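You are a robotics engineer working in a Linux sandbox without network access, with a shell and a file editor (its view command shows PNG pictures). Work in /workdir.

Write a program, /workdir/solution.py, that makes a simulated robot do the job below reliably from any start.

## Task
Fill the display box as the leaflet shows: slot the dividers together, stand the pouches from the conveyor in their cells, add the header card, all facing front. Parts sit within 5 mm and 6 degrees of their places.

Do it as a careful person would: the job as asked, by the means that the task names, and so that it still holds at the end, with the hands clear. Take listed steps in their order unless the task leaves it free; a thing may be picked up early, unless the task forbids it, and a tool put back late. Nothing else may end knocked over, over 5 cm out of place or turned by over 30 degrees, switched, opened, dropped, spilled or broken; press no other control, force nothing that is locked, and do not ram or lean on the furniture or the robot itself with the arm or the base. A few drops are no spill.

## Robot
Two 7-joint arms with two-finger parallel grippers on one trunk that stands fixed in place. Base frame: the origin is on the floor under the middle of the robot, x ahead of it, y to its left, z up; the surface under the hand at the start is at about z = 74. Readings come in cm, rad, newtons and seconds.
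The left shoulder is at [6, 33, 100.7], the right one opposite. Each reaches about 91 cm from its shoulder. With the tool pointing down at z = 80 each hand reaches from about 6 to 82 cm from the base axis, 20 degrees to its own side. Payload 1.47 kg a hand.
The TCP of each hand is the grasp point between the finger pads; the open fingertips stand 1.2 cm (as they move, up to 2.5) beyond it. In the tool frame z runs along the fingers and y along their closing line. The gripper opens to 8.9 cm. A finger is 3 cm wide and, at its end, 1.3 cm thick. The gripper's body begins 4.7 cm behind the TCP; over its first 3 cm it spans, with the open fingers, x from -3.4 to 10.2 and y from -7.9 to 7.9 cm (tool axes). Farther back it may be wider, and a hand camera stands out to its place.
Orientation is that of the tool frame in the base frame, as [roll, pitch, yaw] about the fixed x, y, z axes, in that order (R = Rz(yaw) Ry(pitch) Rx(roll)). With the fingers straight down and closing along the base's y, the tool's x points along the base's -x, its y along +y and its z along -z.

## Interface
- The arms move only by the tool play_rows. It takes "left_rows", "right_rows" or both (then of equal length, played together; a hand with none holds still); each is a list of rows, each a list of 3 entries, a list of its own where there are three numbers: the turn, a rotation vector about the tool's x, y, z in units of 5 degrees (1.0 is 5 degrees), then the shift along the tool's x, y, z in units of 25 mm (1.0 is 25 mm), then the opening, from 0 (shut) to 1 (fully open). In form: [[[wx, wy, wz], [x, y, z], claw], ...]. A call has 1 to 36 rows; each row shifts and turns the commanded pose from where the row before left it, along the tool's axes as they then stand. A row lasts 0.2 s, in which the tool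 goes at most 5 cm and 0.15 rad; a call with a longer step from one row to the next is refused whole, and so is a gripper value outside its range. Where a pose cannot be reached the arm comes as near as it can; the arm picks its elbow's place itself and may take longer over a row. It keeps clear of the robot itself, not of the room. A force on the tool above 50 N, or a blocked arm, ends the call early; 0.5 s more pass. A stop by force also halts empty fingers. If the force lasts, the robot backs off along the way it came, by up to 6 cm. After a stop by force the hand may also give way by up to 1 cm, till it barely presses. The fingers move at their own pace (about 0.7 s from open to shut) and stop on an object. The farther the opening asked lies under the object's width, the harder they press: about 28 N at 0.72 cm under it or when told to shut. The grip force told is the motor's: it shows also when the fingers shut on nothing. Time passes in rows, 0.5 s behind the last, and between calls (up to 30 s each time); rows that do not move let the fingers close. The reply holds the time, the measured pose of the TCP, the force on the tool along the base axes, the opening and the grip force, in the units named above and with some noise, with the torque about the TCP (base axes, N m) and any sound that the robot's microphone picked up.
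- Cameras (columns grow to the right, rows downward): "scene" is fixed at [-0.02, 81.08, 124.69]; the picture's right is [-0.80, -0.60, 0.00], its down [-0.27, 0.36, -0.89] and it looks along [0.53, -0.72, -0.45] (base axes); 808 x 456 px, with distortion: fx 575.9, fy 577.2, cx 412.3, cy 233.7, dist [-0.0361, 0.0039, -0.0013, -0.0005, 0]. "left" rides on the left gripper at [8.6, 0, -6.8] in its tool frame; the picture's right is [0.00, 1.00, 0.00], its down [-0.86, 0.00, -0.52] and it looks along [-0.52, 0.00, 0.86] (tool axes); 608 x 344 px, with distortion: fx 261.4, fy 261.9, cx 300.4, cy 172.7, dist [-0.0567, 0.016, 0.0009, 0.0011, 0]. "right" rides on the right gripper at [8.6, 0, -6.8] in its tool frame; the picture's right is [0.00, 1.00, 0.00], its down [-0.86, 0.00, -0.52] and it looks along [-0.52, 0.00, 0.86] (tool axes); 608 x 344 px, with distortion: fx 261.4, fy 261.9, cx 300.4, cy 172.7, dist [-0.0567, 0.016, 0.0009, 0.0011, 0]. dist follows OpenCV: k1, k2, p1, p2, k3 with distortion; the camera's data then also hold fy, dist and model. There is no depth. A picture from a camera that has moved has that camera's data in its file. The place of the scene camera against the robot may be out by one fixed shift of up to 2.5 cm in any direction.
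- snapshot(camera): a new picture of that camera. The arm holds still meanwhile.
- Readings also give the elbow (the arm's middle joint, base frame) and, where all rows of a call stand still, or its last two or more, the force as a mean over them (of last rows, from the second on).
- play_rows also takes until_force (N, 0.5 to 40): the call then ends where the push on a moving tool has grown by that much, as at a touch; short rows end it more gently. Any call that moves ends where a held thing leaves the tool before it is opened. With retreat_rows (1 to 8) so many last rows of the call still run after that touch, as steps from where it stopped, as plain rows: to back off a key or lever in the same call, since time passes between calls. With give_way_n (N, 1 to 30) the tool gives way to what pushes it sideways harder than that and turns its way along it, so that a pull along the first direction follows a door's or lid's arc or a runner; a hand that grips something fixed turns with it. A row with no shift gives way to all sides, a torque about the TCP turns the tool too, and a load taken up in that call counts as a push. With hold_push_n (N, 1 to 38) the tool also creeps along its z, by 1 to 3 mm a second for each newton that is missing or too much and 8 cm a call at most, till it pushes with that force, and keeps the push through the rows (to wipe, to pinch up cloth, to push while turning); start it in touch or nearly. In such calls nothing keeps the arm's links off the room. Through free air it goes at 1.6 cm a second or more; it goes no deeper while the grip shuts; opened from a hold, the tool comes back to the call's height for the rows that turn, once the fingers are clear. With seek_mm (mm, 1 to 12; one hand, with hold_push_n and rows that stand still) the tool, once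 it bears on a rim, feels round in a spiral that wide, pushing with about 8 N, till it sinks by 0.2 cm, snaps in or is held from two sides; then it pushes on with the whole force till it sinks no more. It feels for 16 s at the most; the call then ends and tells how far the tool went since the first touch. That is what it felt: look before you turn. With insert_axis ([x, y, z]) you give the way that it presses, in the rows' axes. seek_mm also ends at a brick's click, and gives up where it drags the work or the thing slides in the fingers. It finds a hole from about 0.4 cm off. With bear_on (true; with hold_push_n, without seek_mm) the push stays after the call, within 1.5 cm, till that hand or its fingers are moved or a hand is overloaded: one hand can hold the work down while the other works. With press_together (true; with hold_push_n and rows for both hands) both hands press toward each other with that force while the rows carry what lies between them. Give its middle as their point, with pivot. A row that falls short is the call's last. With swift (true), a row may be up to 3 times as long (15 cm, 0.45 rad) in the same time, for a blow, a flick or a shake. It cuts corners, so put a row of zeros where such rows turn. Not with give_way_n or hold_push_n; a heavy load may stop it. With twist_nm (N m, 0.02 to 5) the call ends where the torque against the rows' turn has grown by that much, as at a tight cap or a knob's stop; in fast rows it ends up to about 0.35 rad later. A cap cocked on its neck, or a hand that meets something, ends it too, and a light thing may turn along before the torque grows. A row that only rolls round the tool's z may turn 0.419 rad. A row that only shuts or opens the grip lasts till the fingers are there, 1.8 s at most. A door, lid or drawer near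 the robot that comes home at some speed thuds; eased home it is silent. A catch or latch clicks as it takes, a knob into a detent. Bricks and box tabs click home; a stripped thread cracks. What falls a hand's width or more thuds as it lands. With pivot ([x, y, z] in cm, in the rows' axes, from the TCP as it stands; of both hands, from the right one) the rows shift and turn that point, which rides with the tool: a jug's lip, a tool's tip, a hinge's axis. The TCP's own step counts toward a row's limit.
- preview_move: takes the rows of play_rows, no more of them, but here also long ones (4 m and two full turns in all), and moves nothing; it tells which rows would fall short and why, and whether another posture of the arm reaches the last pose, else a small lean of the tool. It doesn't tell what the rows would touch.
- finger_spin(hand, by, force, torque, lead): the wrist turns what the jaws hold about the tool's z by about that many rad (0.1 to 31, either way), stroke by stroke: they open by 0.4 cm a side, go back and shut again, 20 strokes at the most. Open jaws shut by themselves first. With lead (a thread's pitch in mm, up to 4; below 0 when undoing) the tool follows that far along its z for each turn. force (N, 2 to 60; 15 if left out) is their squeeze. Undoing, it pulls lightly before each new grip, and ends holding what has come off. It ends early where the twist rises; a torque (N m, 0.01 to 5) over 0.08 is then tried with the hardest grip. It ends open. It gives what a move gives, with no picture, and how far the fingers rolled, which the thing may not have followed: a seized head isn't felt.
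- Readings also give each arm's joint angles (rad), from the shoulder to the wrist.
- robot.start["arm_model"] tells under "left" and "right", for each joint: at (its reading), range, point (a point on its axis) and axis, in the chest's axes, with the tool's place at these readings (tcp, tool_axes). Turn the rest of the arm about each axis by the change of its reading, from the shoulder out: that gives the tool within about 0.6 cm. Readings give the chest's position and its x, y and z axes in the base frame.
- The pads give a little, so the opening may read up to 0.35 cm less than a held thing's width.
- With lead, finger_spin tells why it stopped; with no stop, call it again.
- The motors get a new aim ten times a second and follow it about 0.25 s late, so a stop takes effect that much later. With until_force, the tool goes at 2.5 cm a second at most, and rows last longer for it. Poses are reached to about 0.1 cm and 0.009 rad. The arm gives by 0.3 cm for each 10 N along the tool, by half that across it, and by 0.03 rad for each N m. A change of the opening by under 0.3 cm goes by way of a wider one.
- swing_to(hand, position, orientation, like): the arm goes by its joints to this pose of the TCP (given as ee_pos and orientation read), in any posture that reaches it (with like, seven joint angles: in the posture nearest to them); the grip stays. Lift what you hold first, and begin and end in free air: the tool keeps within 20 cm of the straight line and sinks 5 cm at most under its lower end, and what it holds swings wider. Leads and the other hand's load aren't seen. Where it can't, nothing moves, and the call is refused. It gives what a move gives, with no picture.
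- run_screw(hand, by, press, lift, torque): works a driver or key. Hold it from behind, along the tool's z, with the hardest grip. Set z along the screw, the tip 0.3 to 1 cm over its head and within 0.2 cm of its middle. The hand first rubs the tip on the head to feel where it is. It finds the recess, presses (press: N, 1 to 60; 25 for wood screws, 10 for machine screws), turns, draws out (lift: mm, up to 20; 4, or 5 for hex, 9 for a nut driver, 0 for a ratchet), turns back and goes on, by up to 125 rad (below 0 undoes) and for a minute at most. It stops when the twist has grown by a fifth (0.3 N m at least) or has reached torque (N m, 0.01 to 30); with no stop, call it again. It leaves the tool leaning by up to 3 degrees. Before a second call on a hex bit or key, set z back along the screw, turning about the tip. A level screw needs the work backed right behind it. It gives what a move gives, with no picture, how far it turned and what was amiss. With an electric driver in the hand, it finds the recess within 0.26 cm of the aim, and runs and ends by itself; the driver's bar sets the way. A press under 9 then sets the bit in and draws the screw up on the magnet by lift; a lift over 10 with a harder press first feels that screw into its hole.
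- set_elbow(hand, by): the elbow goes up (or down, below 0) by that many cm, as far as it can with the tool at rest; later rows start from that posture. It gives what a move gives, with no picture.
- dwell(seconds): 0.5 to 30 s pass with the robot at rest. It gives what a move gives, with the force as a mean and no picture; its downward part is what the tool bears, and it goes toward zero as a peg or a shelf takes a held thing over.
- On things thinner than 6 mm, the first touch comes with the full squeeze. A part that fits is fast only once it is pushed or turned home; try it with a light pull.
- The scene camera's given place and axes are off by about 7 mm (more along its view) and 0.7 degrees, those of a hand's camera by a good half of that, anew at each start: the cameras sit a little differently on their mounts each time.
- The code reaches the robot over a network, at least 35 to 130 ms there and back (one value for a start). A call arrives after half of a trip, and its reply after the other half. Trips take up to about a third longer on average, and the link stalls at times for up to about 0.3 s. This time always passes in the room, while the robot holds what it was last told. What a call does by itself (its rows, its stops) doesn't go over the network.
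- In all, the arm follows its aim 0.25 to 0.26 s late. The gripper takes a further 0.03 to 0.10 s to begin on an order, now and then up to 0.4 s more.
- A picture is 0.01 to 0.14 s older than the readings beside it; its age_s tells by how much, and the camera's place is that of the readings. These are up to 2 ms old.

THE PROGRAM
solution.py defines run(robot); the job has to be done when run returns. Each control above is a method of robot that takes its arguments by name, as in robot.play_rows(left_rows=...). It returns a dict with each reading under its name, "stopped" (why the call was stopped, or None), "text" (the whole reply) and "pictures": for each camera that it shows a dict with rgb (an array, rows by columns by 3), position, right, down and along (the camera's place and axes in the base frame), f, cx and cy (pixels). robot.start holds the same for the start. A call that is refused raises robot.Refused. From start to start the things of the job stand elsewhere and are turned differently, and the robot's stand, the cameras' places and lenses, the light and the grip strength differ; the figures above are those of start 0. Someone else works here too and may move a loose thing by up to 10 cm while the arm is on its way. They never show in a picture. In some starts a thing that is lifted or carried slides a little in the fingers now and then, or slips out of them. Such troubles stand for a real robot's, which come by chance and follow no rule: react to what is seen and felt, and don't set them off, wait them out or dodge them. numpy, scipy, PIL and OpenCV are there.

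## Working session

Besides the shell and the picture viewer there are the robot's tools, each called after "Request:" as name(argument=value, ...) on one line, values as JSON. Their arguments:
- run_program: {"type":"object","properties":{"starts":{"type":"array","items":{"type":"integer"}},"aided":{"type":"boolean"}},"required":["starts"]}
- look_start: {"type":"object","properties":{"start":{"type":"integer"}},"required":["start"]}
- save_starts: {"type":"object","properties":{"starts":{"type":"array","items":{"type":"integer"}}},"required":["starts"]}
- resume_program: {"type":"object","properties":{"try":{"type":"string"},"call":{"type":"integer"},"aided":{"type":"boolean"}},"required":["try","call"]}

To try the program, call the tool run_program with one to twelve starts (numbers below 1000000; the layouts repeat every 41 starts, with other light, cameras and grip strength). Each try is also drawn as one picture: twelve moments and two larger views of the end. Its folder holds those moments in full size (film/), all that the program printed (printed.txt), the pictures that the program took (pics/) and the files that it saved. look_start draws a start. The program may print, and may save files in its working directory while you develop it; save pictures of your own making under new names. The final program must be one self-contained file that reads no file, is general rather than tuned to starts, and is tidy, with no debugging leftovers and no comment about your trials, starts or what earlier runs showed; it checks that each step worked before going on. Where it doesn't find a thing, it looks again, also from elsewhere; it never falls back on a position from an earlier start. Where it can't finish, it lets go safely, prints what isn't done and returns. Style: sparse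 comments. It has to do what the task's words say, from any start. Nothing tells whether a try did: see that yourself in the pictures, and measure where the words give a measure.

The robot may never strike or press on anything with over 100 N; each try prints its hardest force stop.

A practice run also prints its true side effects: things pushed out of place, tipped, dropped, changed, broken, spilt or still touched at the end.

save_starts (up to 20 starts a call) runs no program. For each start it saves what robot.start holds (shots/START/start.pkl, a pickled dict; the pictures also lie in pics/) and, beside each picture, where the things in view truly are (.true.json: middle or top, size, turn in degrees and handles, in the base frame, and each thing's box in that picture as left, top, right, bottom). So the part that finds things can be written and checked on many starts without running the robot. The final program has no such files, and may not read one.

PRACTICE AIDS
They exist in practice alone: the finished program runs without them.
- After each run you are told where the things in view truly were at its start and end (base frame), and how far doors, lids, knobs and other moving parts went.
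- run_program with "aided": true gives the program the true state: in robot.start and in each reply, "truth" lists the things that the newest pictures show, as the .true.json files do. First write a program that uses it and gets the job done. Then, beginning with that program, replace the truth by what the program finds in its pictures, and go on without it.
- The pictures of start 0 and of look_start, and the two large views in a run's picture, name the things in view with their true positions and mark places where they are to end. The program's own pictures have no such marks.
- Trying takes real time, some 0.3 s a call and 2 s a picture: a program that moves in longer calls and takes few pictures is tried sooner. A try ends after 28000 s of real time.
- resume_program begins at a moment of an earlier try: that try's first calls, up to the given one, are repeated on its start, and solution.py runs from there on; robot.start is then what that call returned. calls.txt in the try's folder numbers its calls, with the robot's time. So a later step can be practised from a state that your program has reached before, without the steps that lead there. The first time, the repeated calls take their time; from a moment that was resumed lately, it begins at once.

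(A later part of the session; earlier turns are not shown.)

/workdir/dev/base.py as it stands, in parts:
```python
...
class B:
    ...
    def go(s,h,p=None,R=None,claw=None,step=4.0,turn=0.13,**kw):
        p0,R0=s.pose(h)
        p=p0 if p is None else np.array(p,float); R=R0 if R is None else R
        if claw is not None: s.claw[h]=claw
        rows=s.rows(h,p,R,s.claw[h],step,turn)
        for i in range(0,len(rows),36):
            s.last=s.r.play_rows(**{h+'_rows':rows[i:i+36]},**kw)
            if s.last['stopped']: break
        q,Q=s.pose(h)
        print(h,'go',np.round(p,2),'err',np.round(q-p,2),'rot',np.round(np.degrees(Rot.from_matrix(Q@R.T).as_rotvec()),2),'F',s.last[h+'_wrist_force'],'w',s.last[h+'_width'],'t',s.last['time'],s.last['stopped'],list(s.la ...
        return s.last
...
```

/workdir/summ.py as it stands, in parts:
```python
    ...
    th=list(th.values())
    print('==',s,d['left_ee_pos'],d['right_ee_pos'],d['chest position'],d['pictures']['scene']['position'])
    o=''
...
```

View /workdir/pics/m.png

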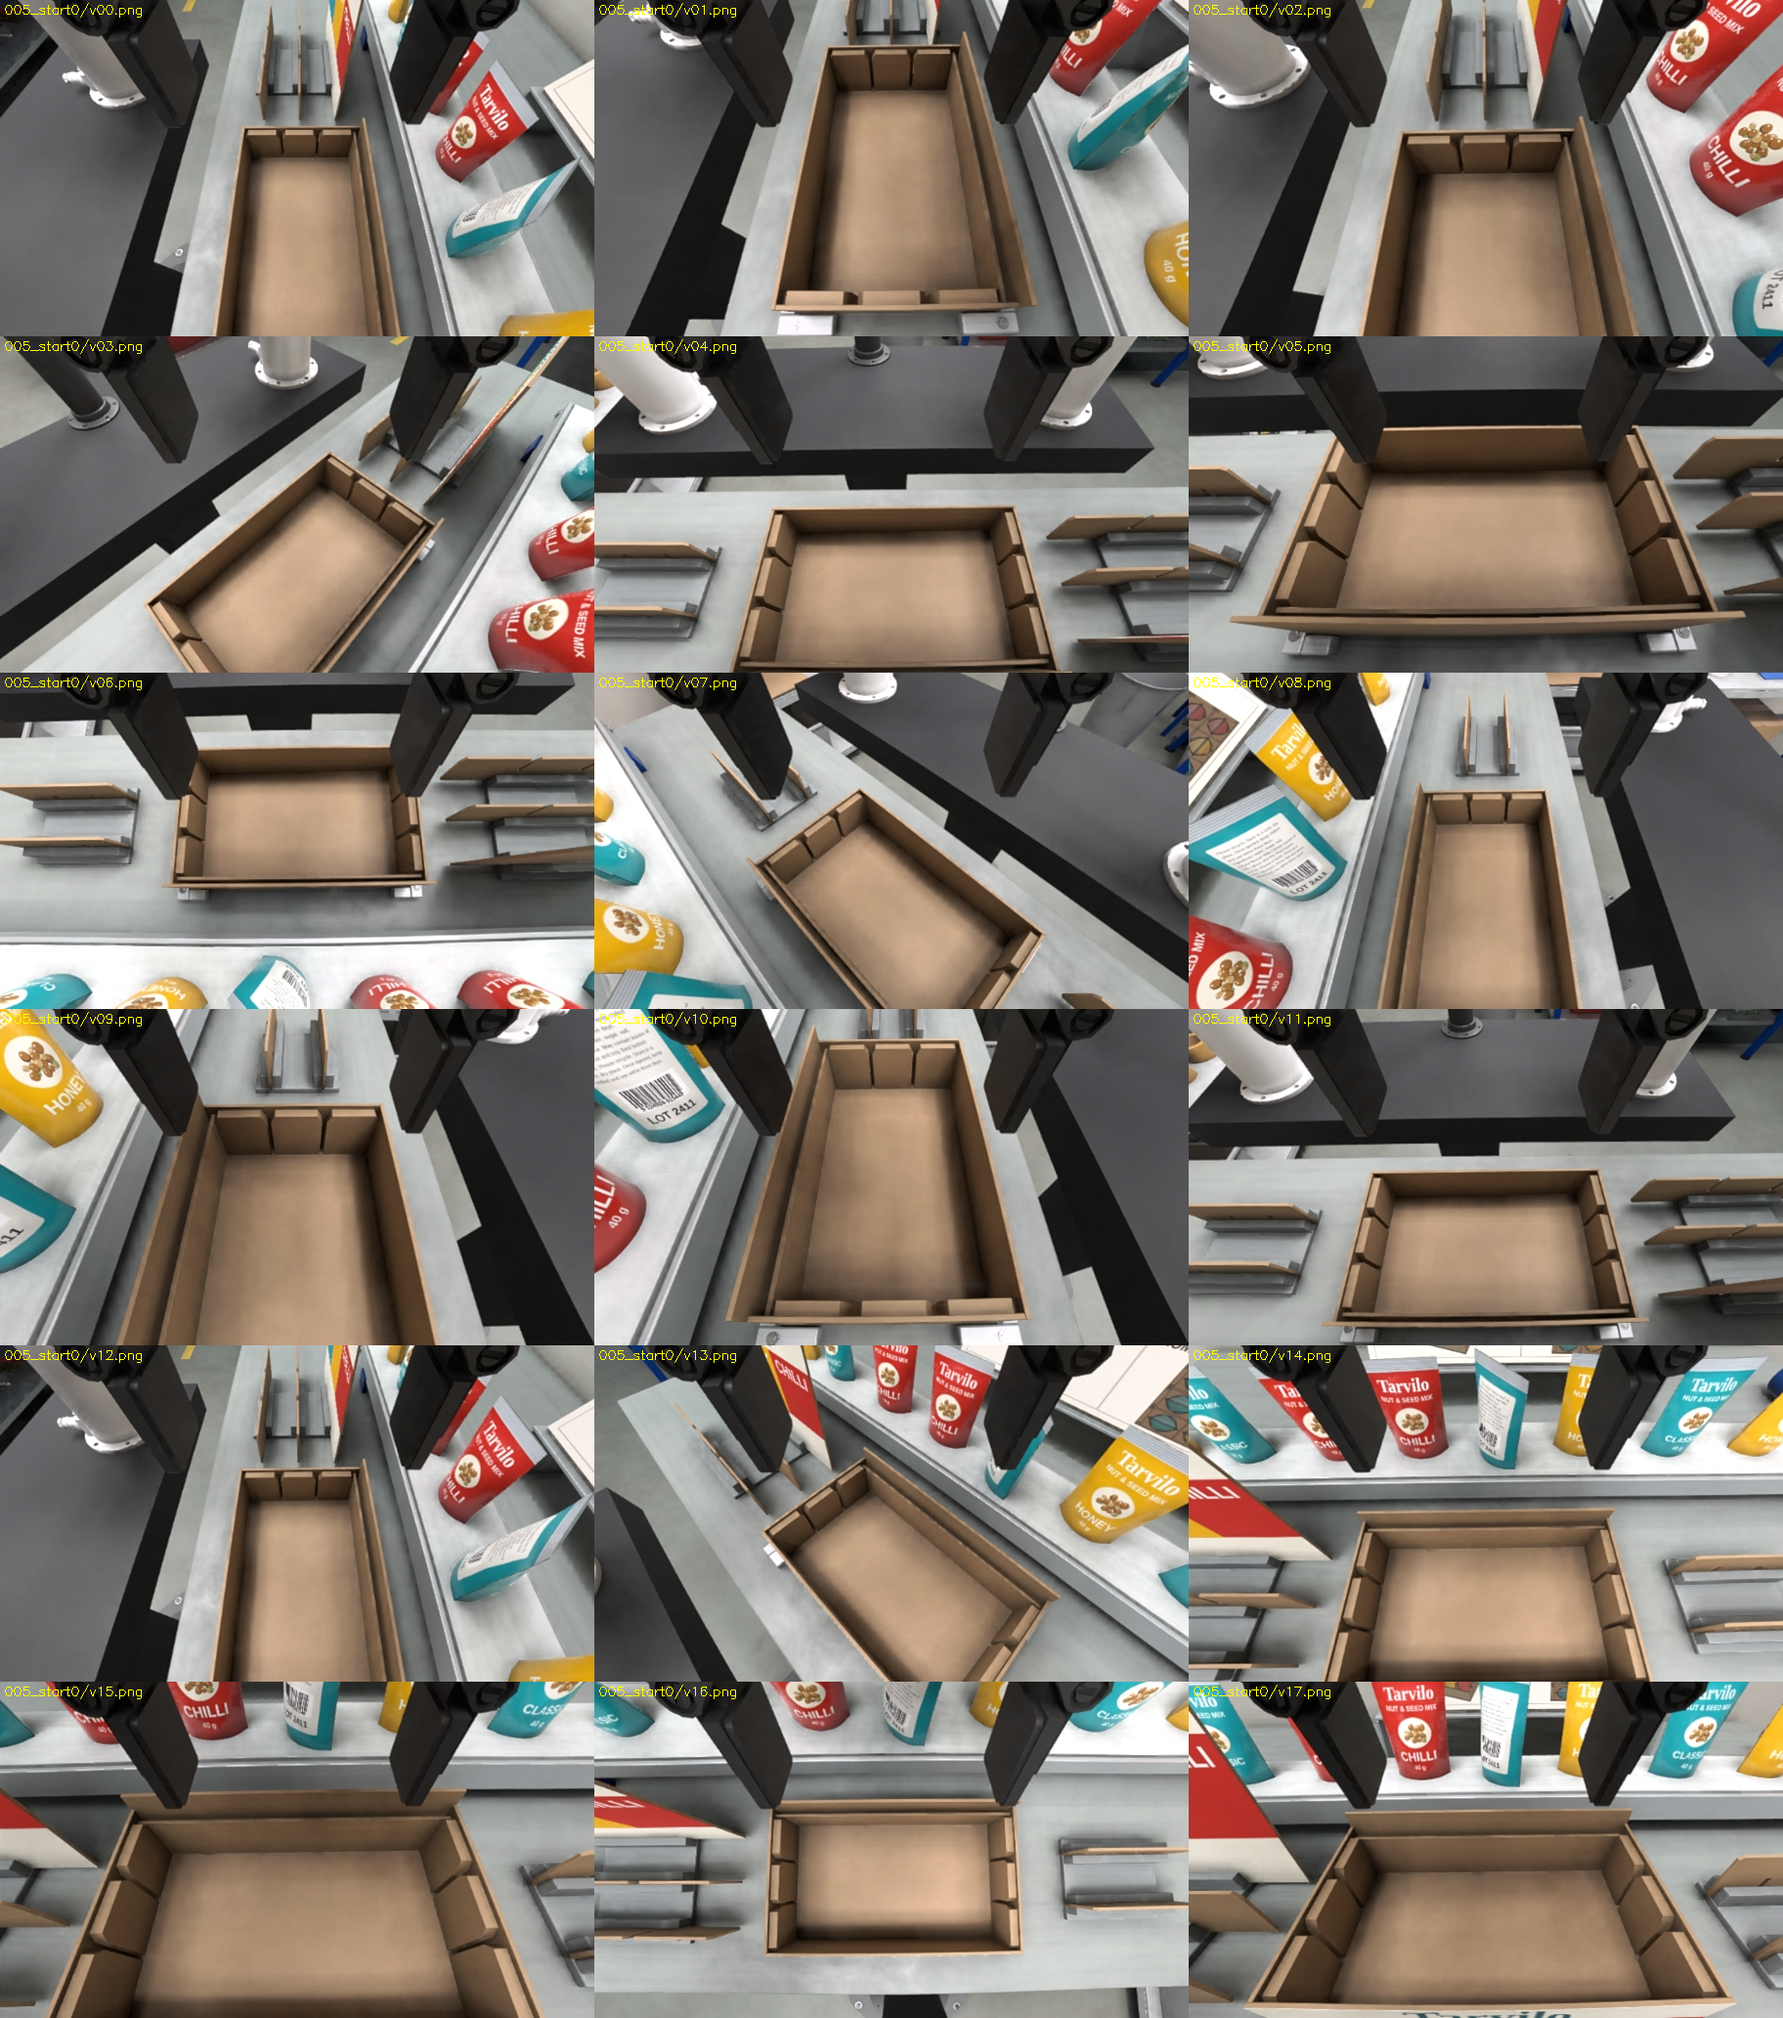

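View /workdir/pics/m2.png

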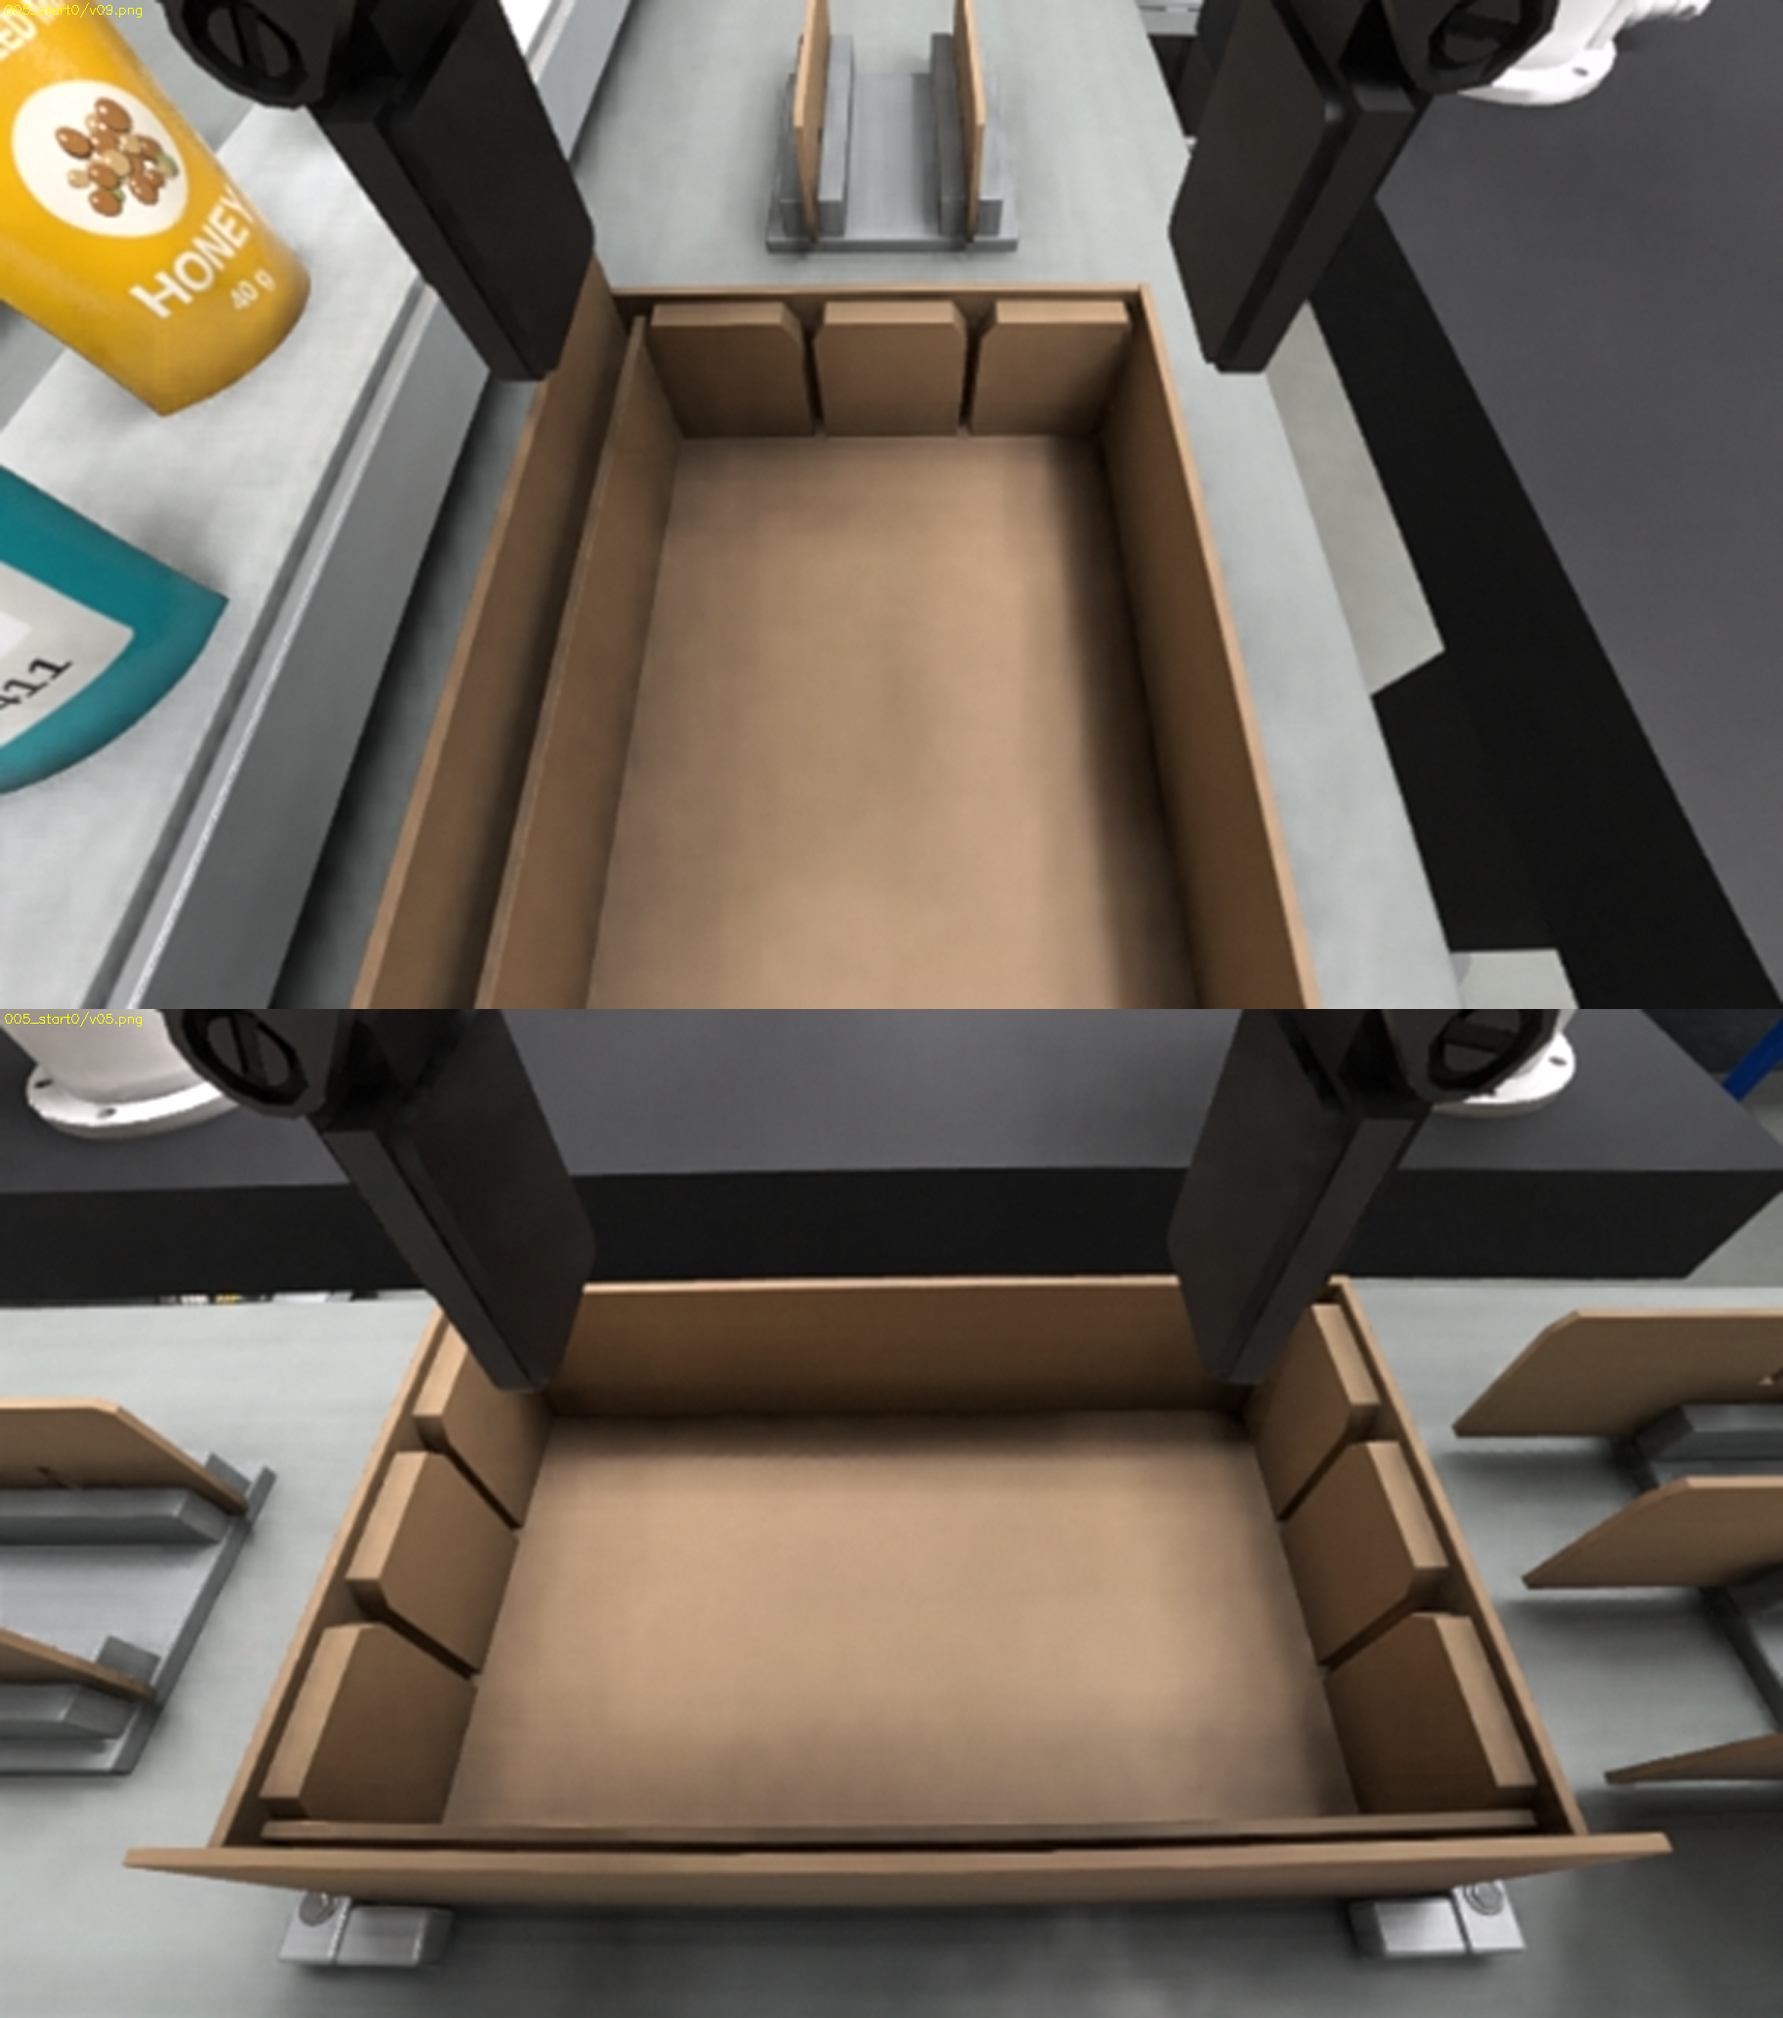

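```bash
cd /workdir; cat > dev/cam.py <<'E'
import numpy as np, cv2, pickle
from scipy.spatial.transform import Rotation as Rot
class View:
    def __init__(s,p,fix=None):
        s.rgb=p['rgb']; A=np.array([p['right'],p['down'],p['along']]).T
        u,_,vt=np.linalg.svd(A); s.R0=u@vt; s.c0=np.array(p['position'],float)
        s.f=np.array([p['f'],p.get('fy',p['f'])]); s.c=np.array([p['cx'],p['cy']]); s.dist=np.array(p['dist'],float)
        s.set(np.zeros(6) if fix is None else fix)
    def set(s,fix):
        s.R=s.R0@Rot.from_rotvec(fix[3:6]).as_matrix(); s.pos=s.c0+s.R0@fix[:3]; return s
    def project(s,P):
        q=(P-s.pos)@s.R; x=q[...,0]/q[...,2]; y=q[...,1]/q[...,2]
        k1,k2,p1,p2,k3=s.dist; r=x*x+y*y; g=1+r*(k1+r*(k2+r*k3))
        return np.stack([x*g+2*p1*x*y+p2*(r+2*x*x),y*g+p1*(r+2*y*y)+2*p2*x*y],-1)*s.f+s.c
    def rays(s,uv):
        K=np.array([[s.f[0],0,s.c[0]],[0,s.f[1],s.c[1]],[0,0,1]])
        n=cv2.undistortPointsIter(np.asarray(uv,float).reshape(-1,1,2),K,s.dist,None,None,(3,30,1e-8)).reshape(-1,2)
        d=np.c_[n,np.ones(len(n))]@s.R.T
        return d/np.linalg.norm(d,axis=1,keepdims=True)
def load(f,fix=None):
    r=pickle.load(open(f,'rb')); return View(list(r['pictures'].values())[0],fix)
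def ortho(v,o,a,b,ra,rb,px):
    A,Bv=np.meshgrid(np.arange(ra[0],ra[1],1/px),np.arange(rb[0],rb[1],1/px))
    uv=v.project(np.array(o)+A[...,None]*np.array(a)+Bv[...,None]*np.array(b)).astype(np.float32)
    im=cv2.remap(v.rgb[:,:,::-1].copy(),uv[...,0],uv[...,1],cv2.INTER_CUBIC)
    for t in range(int(np.ceil(ra[0])),int(ra[1])+1):
        x=int(round((t-ra[0])*px)); im[::6,min(x,im.shape[1]-1)]=(0,255,0); cv2.putText(im,str(t),(x+2,12),0,.4,(0,255,255))
    for t in range(int(np.ceil(rb[0])),int(rb[1])+1):
        y=int(round((t-rb[0])*px)); im[min(y,im.shape[0]-1),::6]=(0,255,0); cv2.putText(im,str(t),(2,y-2),0,.4,(0,255,255))
    return im
E
cat > dev/ba0.py <<'E'
from cam import *
import glob
from scipy.optimize import least_squares
V=[load(f) for f in sorted(glob.glob('../runs/005_start0/v??.pkl'))]
sift=cv2.SIFT_create(contrastThreshold=0.02,enable_precise_upscale=True)
F=[sift.detectAndCompute(cv2.cvtColor(v.rgb,cv2.COLOR_RGB2GRAY),None) for v in V]
M=[]
def res(a,b,ua,ub):
    da=a.rays(ua);db=b.rays(ub);t=b.pos-a.pos
    n1=np.cross(t,da);n2=np.cross(t,db)
    e=(n1*db).sum(1)/np.sqrt((n1**2).sum(1)+(n2**2).sum(1))
    return e*261
for i in range(len(V)):
    for j in range(i):
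        if np.linalg.norm(V[i].pos-V[j].pos)<4: continue
        m=[a for a,b in cv2.BFMatcher().knnMatch(F[i][1],F[j][1],k=2) if a.distance<0.65*b.distance]
        ua=np.array([F[i][0][k.queryIdx].pt for k in m]);ub=np.array([F[j][0][k.trainIdx].pt for k in m])
        if len(m)<5: continue
        ok=(abs(res(V[i],V[j],ua,ub))<8)&(np.linalg.norm(ua-ub,axis=1)>3)
        if ok.sum()>4: M.append((i,j,ua[ok],ub[ok]))
def f(x):
    for v in V: v.set(x)
    return np.concatenate([res(V[i],V[j],a+x[6:8],b+x[6:8]) for i,j,a,b in M]+[x[6:8]*w])
for w in (100,0.01):
    r=least_squares(f,np.zeros(8),loss='cauchy',f_scale=0.5,x_scale=[1,1,1,.01,.01,.01,1,1])
    print(r.x.round(4),len(r.fun),np.median(abs(r.fun)),np.median(abs(f(np.zeros(8)))))
f(r.x)
print([(i,j,len(a),round(float(np.median(res(V[i],V[j],a,b))),2)) for i,j,a,b in M if len(a)>25])
E
cd dev; python3 ba0.py
```

```text
[-2.126e-01  3.631e-01  1.325e-01 -4.000e-03  1.800e-03  1.070e-02
 -2.000e-04 -0.000e+00] 1876 0.23390017058220147 0.8045721856908217
[-0.2071  0.3622  0.1325 -0.0041  0.0023  0.0106 -0.2176  0.0209] 1876 0.2345711087993952 0.8045721856908217
[(2, 0, 38, -0.02), (2, 1, 38, 0.03), (3, 0, 37, -0.07), (4, 3, 29, 0.16), (7, 4, 36, -2.03), (11, 3, 26, -0.05), (11, 5, 26, 0.02), (11, 7, 30, -0.16), (12, 2, 41, -0.09), (13, 0, 49, -0.07), (13, 8, 31, -0.14), (13, 12, 45, 0.06), (14, 0, 43, -0.0), (14, 12, 38, 0.07), (14, 13, 82, 0.08), (15, 14, 34, 0.06), (16, 0, 32, 0.07), (16, 8, 36, -0.01), (16, 12, 29, -0.14), (16, 14, 33, 0.11), (17, 0, 30, -0.05), (17, 12, 26, 0.17), (17, 14, 67, 0.1), (17, 15, 58, 0.11)]
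```

```bash
cd /workdir/dev; cat > o1.py <<'E'
from cam import *
fix=np.array([-2.126e-01,3.631e-01,1.325e-01,-4.000e-03,1.800e-03,1.070e-02])
V=lambda i:load(f'../runs/005_start0/v{i:02d}.pkl',fix)
o=[37.4,5,74]
a=ortho(V(9),[37.4,5-11.7,74],[1,0,0],[0,0,-1],(-9,9),(-8,1),45)
b=ortho(V(2),[37.4,5+11.7,74],[1,0,0],[0,0,-1],(-9,9),(-8,1),45)
c=ortho(V(5),[37.4,5,79.0],[1,0,0],[0,1,0],(-9,9),(-14,-5),45)
d=ortho(V(15),[37.4,5,79.0],[1,0,0],[0,1,0],(-9,9),(-14,-5),45)
cv2.imwrite('../pics/m.png',np.vstack([np.hstack([a,b]),np.hstack([c,d])]))
E
python3 o1.py
```

```text
(no output)
```

View /workdir/pics/m.png

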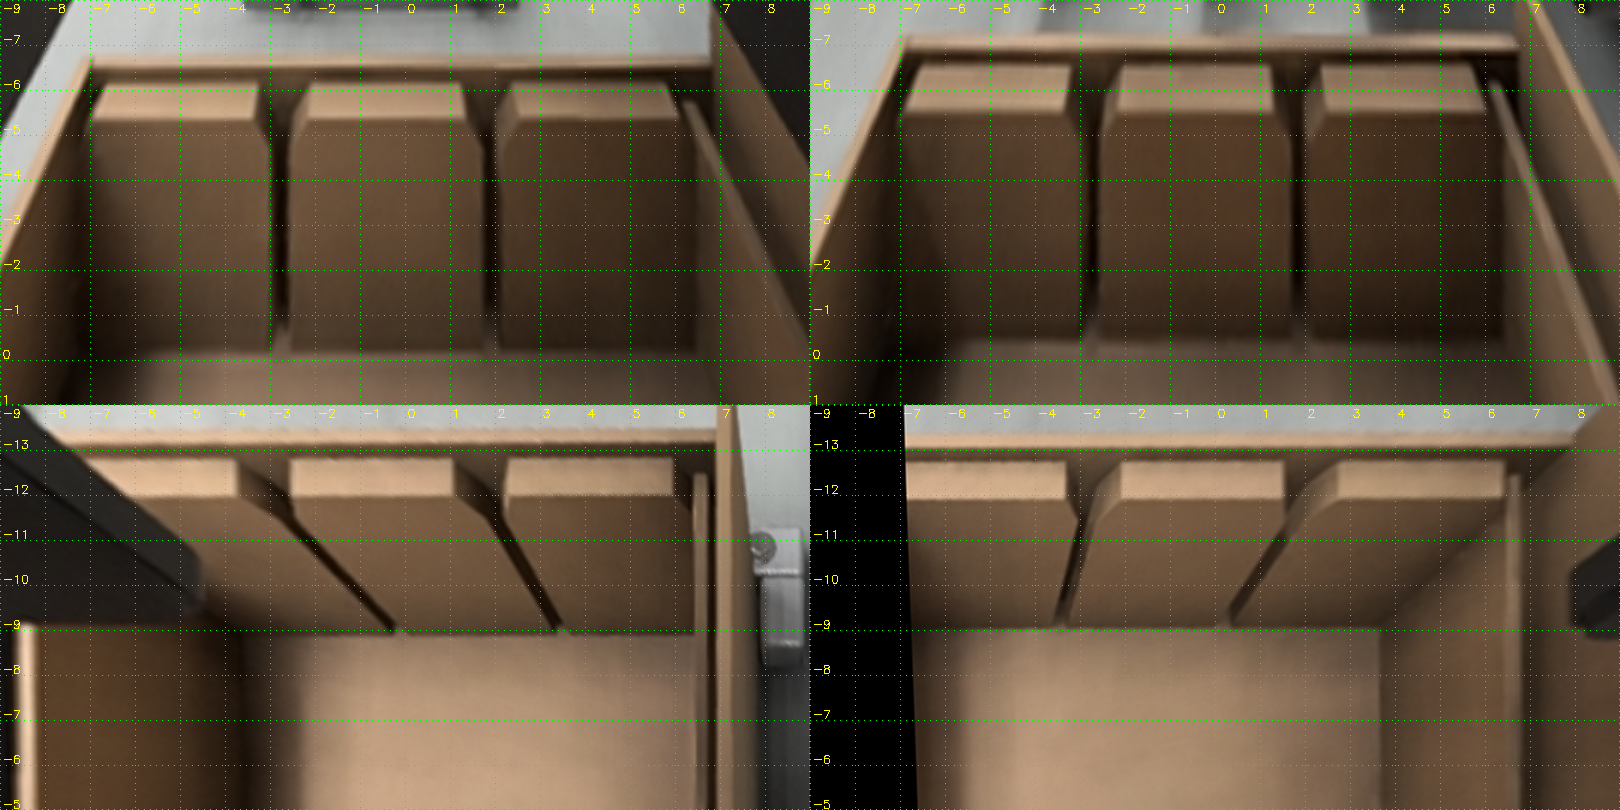

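```bash
cd /workdir/dev; cat > m_motion.py <<'E'
import numpy as np
import cv2
from scipy.spatial.transform import Rotation as Rot

HANDS = ("left", "right")
DOWN = np.diag([-1.0, 1.0, -1.0])
UP = np.array([0.0, 0.0, 1.0])
FULL_OPEN = 8.9


def turn(axis, degrees):
    return Rot.from_euler(axis, degrees, degrees=True).as_matrix()


def wrap(degrees):
    return (degrees + 180.0) % 360.0 - 180.0


def attitude(yaw, tilt=0.0, lean=0.0):
    """Tool axes: fingers down, turned by yaw, tilted about the closing line, leant across it."""
    return turn("z", yaw) @ DOWN @ turn("x", lean) @ turn("y", tilt)


def angles_of(R, near_yaw):
    yaw, lean, tilt = Rot.from_matrix(R @ DOWN).as_euler("ZXY", degrees=True)
    return near_yaw + wrap(yaw - near_yaw), tilt, -lean


def pose(p, yaw, tilt=0.0, lean=0.0):
    return np.array([p[0], p[1], p[2], yaw, tilt, lean], float)


class Arm:
    def __init__(self, robot, name):
        self.robot, self.name = robot, name
        self.last = robot.start
        self.claw = 1.0
        m = robot.start["arm_model"][name]
        self.shoulder = np.array(robot.start["chest position"]) + m["point"][0]
        self.aim = self.measured(self.mid_yaw())

    def mid_yaw(self):
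        p = np.array(self.last[self.name + "_ee_pos"]) - self.shoulder
        roll = np.degrees(self.last[self.name + "_joint angles"][6])
        return 180 + np.degrees(np.arctan2(p[1], p[0])) + (roll if self.name == "left" else -roll)

    def read(self, key):
        return np.array(self.last[self.name + "_" + key], float)

    def frame(self):
        return self.read("ee_pos"), Rot.from_euler("xyz", self.read("orientation")).as_matrix()

    def measured(self, near_yaw=None):
        p, R = self.frame()
        return pose(p, *angles_of(R, self.aim[3] if near_yaw is None else near_yaw))

    def rows(self, goals, step, spin):
        out, a = [], self.aim
        for b in goals:
            n = int(max(1, np.ceil(np.linalg.norm(b[:3] - a[:3]) / step), np.ceil(np.abs(b[3:] - a[3:]).sum() / spin)))
            out += [a + (b - a) * (i + 1) / n for i in range(n)]
            a = b
        return out

    def play(self, poses, **options):
        rows, a = [], self.aim
        for b in poses:
            Ra = attitude(*a[3:])
            w = Rot.from_matrix(Ra.T @ attitude(*b[3:])).as_rotvec(degrees=True) / 5
            rows.append([w.tolist(), (Ra.T @ (b[:3] - a[:3]) / 2.5).tolist(), float(self.claw)])
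            a = b
        self.last = self.robot.play_rows(**{self.name + "_rows": rows}, **options)
        self.aim = a.copy()
        now = self.measured()
        off = now - self.aim
        if self.last["stopped"] or np.abs(off[:3]).max() > 0.8 or np.abs(off[3:]).max() > 2:
            self.aim = now
            return False
        return True

    def move(self, *goals, step=4.0, spin=8.0, **options):
        poses = self.rows(goals, step, spin)
        return all(self.play(poses[i:i + 36], **options) for i in range(0, len(poses), 36))

    def grip(self, width):
        self.claw = width / FULL_OPEN
        self.play([self.aim])
        return float(self.read("width"))
E
cat > dbg.py <<'E'

import pickle
def say(a, tag):
    l=a.last; n=a.name
    print(f"{l['time']:6.1f} {n[0]} {tag:14s} aim",np.round(a.aim,2).tolist(),'off',np.round(a.measured()-a.aim,2).tolist(),'F',l[n+'_wrist_force'],'w',l[n+'_width'],l[n+'_gripper_force'],l['stopped'] or '', [v for k,v in l.items() if 'sound' in k or 'hear' in k] or '')
def snap(robot,c,name,what=None):
    r=robot.snapshot(camera=c); pickle.dump(r,open(name+'.pkl','wb')); cv2.imwrite(name+'.png',r['pictures'][c]['rgb'][:,:,::-1])
    if what: print('     truth',[(t['name'][:5],t['centre'],t['yaw'],t['tilt']) for t in r['truth'] if what in t['name']])
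    return r
E
cat m_motion.py dbg.py > ../solution.py; cat >> ../solution.py <<'E'
def run(robot):
    L,R=Arm(robot,'left'),Arm(robot,'right')
    print(L.aim,R.aim)
    X,Y=37.0,5.0
    def mv(a,tag,*g,**k):
        ok=a.move(*g,**k); say(a,tag); return ok
    mv(L,'show',pose([37,18,102],90)); L.grip(2.0); say(L,'grip')
    mv(R,'obs',pose([37,-12,107],270),pose([37,-12,107],270),pose([37,-20,107],180),pose([37,-20,107],90))
    mv(R,'obs',pose([37,-12,107],90,-40)); snap(robot,'right','grip2')
    L.grip(0); say(L,'shut'); snap(robot,'right','grip0')
    mv(L,'show',pose([37,18,102],180)); snap(robot,'right','grip0s')
    mv(R,'obs',pose([25,-22,105],90),pose([25,-22,105],200),pose([25,-22,105],270))
    mv(R,'back',pose([25,-22,105],90),pose([22,-18,100],55,-25))
    snap(robot,'right','obs0')
    for k,(x,gx) in enumerate([(X-5.5,X+2.3),(X,X-2.35)]):
        L.grip(2.0)
        mv(L,'over',pose([x,Y+30.5,100],90))
        mv(L,'down',pose([x,Y+30.5,88],90),step=2,until_force=5)
        mv(L,'down',pose([x,Y+30.5,80.6],90),step=1,until_force=5)
        snap(robot,'left',f'pre{k}','divider')
        L.grip(0); say(L,'shut')
        snap(robot,'left',f'got{k}','divider')
        mv(L,'up',pose([x,Y+30.5,88.5],90),step=1.5)
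        mv(L,'carry',pose([x,Y+5,88.5],90),pose([gx,Y,88.5],90),pose([gx,Y,86.8],90),step=2.5)
        snap(robot,'left',f'hov{k}','divider'); snap(robot,'right',f'hovr{k}')
        for z in (85.5,84.5,83,81,79.5):
            if not mv(L,'in',pose([gx,Y,z],90),step=0.5,until_force=10): break
        print(L.last['text'])
        snap(robot,'left',f'in{k}','divider')
        L.grip(2.0); say(L,'open')
        mv(L,'up',pose([gx,Y,100],90))
        snap(robot,'left',f'out{k}','divider')
E
```

```text
(no output)
```

Request:
run_program(starts=[0], aided=true)

```text
start 0: the program ran to its end; ended at 86 s after 50 calls; force stops 0; side effects: none; picture: runs/006_start0/film.png
truly, at the start (base frame, cm): long divider strip middle [31.5, 35.5, 77.5], turned -90.0 degrees; short divider strip middle [34.0, -22.0, 77.6], turned -90.0 degrees; long divider strip middle [37.0, 35.5, 77.5], turned -90.0 degrees; short divider strip middle [40.0, -22.0, 77.6], turned -90.0 degrees; header card middle [42.9, 35.5, 83.8], turned -90.0 degrees; mini pouch middle [55.0, 44.3, 85.5], turned -106.0 degrees; mini pouch middle [54.7, 34.6, 85.5], turned -90.0 degrees; mini pouch middle [54.8, 22.5, 85.5], turned -82.0 degrees; mini pouch middle [54.9, 12.7, 85.5], turned -87.0 degrees; mini pouch middle [53.7, 3.6, 85.5], turned 39.0 degrees; mini pouch middle [55.0, -6.5, 85.5], turned -97.0 degrees; mini pouch middle [54.8, -17.5, 85.5], turned -87.0 degrees; mini pouch middle [54.9, -29.1, 85.5], turned -87.0 degrees; mini pouch middle [53.6, -45.4, 85.5], turned -109.0 degrees; display box middle [37.4, 5.0, 77.7], turned -90.0 degrees; display leaflet middle [77.4, 0.0, 96.3], turned -90.0 degrees
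truly, at the end (base frame, cm): long divider strip middle [39.3, 4.9, 77.1], turned -90.0 degrees; short divider strip middle [34.0, -22.0, 77.6], turned -90.0 degrees; long divider strip middle [34.6, 5.0, 77.1], turned -90.0 degrees; short divider strip middle [40.0, -22.0, 77.6], turned -90.0 degrees; header card middle [43.0, 35.5, 83.8], turned -90.0 degrees; mini pouch middle [55.0, 44.3, 85.5], turned -106.0 degrees; mini pouch middle [54.7, 34.6, 85.5], turned -90.0 degrees; mini pouch middle [54.8, 22.5, 85.5], turned -82.0 degrees; mini pouch middle [54.9, 12.7, 85.5], turned -87.0 degrees; mini pouch middle [53.7, 3.6, 85.5], turned 39.0 degrees; mini pouch middle [55.0, -6.5, 85.5], turned -97.0 degrees; mini pouch middle [54.8, -17.5, 85.5], turned -87.0 degrees; mini pouch middle [54.9, -29.1, 85.5], turned -87.0 degrees; mini pouch middle [53.6, -45.4, 85.5], turned -109.0 degrees; display box middle [37.4, 4.9, 77.7], turned -90.0 degrees; display leaflet middle [77.4, 0.0, 96.3], turned -90.0 degrees
ort', [40.0, -22.0, 77.6], -90.0, 0)]
  77.0 l up             aim [37.0, 35.5, 88.5, 90.0, 0.0, 0.0] off [-0.08, 0.1, 0.06, -0.01, -0.11, -0.21] F [0.3, 0.6, -0.2] w 0.26 25.0  
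  80.5 l carry          aim [34.65, 5.0, 86.8, 90.0, 0.0, 0.0] off [0.09, -0.03, 0.14, -0.01, -0.0, -0.09] F [-0.4, -0.2, -0.3] w 0.26 25.0  
     truth [('long ', [39.4, 5.0, 77.1], -90.0, 0), ('short', [34.0, -22.0, 77.6], -90.0, 0), ('long ', [34.7, 4.9, 83.8], -90.0, 0), ('short', [40.0, -22.0, 77.6], -90.0, 0)]
  81.9 l in             aim [34.65, 5.0, 85.5, 90.0, 0.0, 0.0] off [0.13, -0.06, 0.09, -0.01, -0.11, -0.09] F [0.8, 0.6, -0.4] w 0.26 24.6  
  83.1 l in             aim [34.81, 4.9, 85.24, 90.1, 0.17, -0.09] off [0.0, 0.0, 0.0, 0.0, 0.0, 0.0] F [0.1, 0.9, 0.7] w 0.26 24.8 stopped in row 2 (left hand): the force on the tool changed by as much as was asked; the commanded pose now lies on the row's line, as far along as the tool got 
time: 83.1
left_ee_pos: [34.81, 4.9, 85.24]
left_orientation: [3.14, -0.003, -1.569]
left_wrist_force: [0.1, 0.9, 0.7]
left_torque: [0.03, 0.03, -0.01]
left_width: 0.26
left_gripper_force: 24.8
left_joint angles: [0.712, -0.045, 0.058, 2.454, 0.009, 0.731, -0.805]
left_elbow: [8.72, 30.11, 129.95]
right_ee_pos: [22.04, -18.06, 100.12]
right_orientation: [-3.14, 0.436, -2.179]
right_wrist_force: [-0.6, -1.2, 0.5]
right_torque: [0.01, 0.0, 0.01]
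right_width: 8.89
right_gripper_force: 0.1
right_joint angles: [-0.045, -1.557, 0.314, 2.904, 0.668, 1.515, 2.234]
right_elbow: [-23.02, -29.92, 106.26]
left joints allow a turn about the tool's z of: [2.269, -3.84]
chest position: [-0.02, -0.02, 100.7]
chest axes: [[1.0, 0.0, 0.0], [0.0, 1.0, 0.0001], [0.0, -0.0001, 1.0]]
stopped in row 2 (left hand): the force on the tool changed by as much as was asked; the commanded pose now lies on the row's line, as far along as the tool got
     truth [('long ', [39.3, 4.9, 77.1], -90.0, 0), ('short', [34.0, -22.0, 77.6], -90.0, 0), ('long ', [34.8, 4.8, 82.2], -90.0, 1), ('short', [40.0, -22.0, 77.6], -90.0, 0)]
  84.2 l open           aim [34.81, 4.9, 85.24, 90.1, 0.17, -0.09] off [-0.05, 0.1, 0.01, -0.11, -0.11, -0.0] F [-1.2, 0.7, 0.6] w 2.02 0.0  
  85.5 l up             aim [34.65, 5.0, 100.0, 90.0, 0.0, 0.0] off [-0.28, 0.02, -0.18, -0.01, 0.17, 0.02] F [0.7, -0.1, -0.7] w 2.02 0.1  
     truth [('long ', [39.3, 4.9, 77.1], -90.0, 0), ('short', [34.0, -22.0, 77.6], -90.0, 0), ('long ', [34.6, 5.0, 77.1], -90.0, 0), ('short', [40.0, -22.0, 77.6], -90.0, 0)]
```

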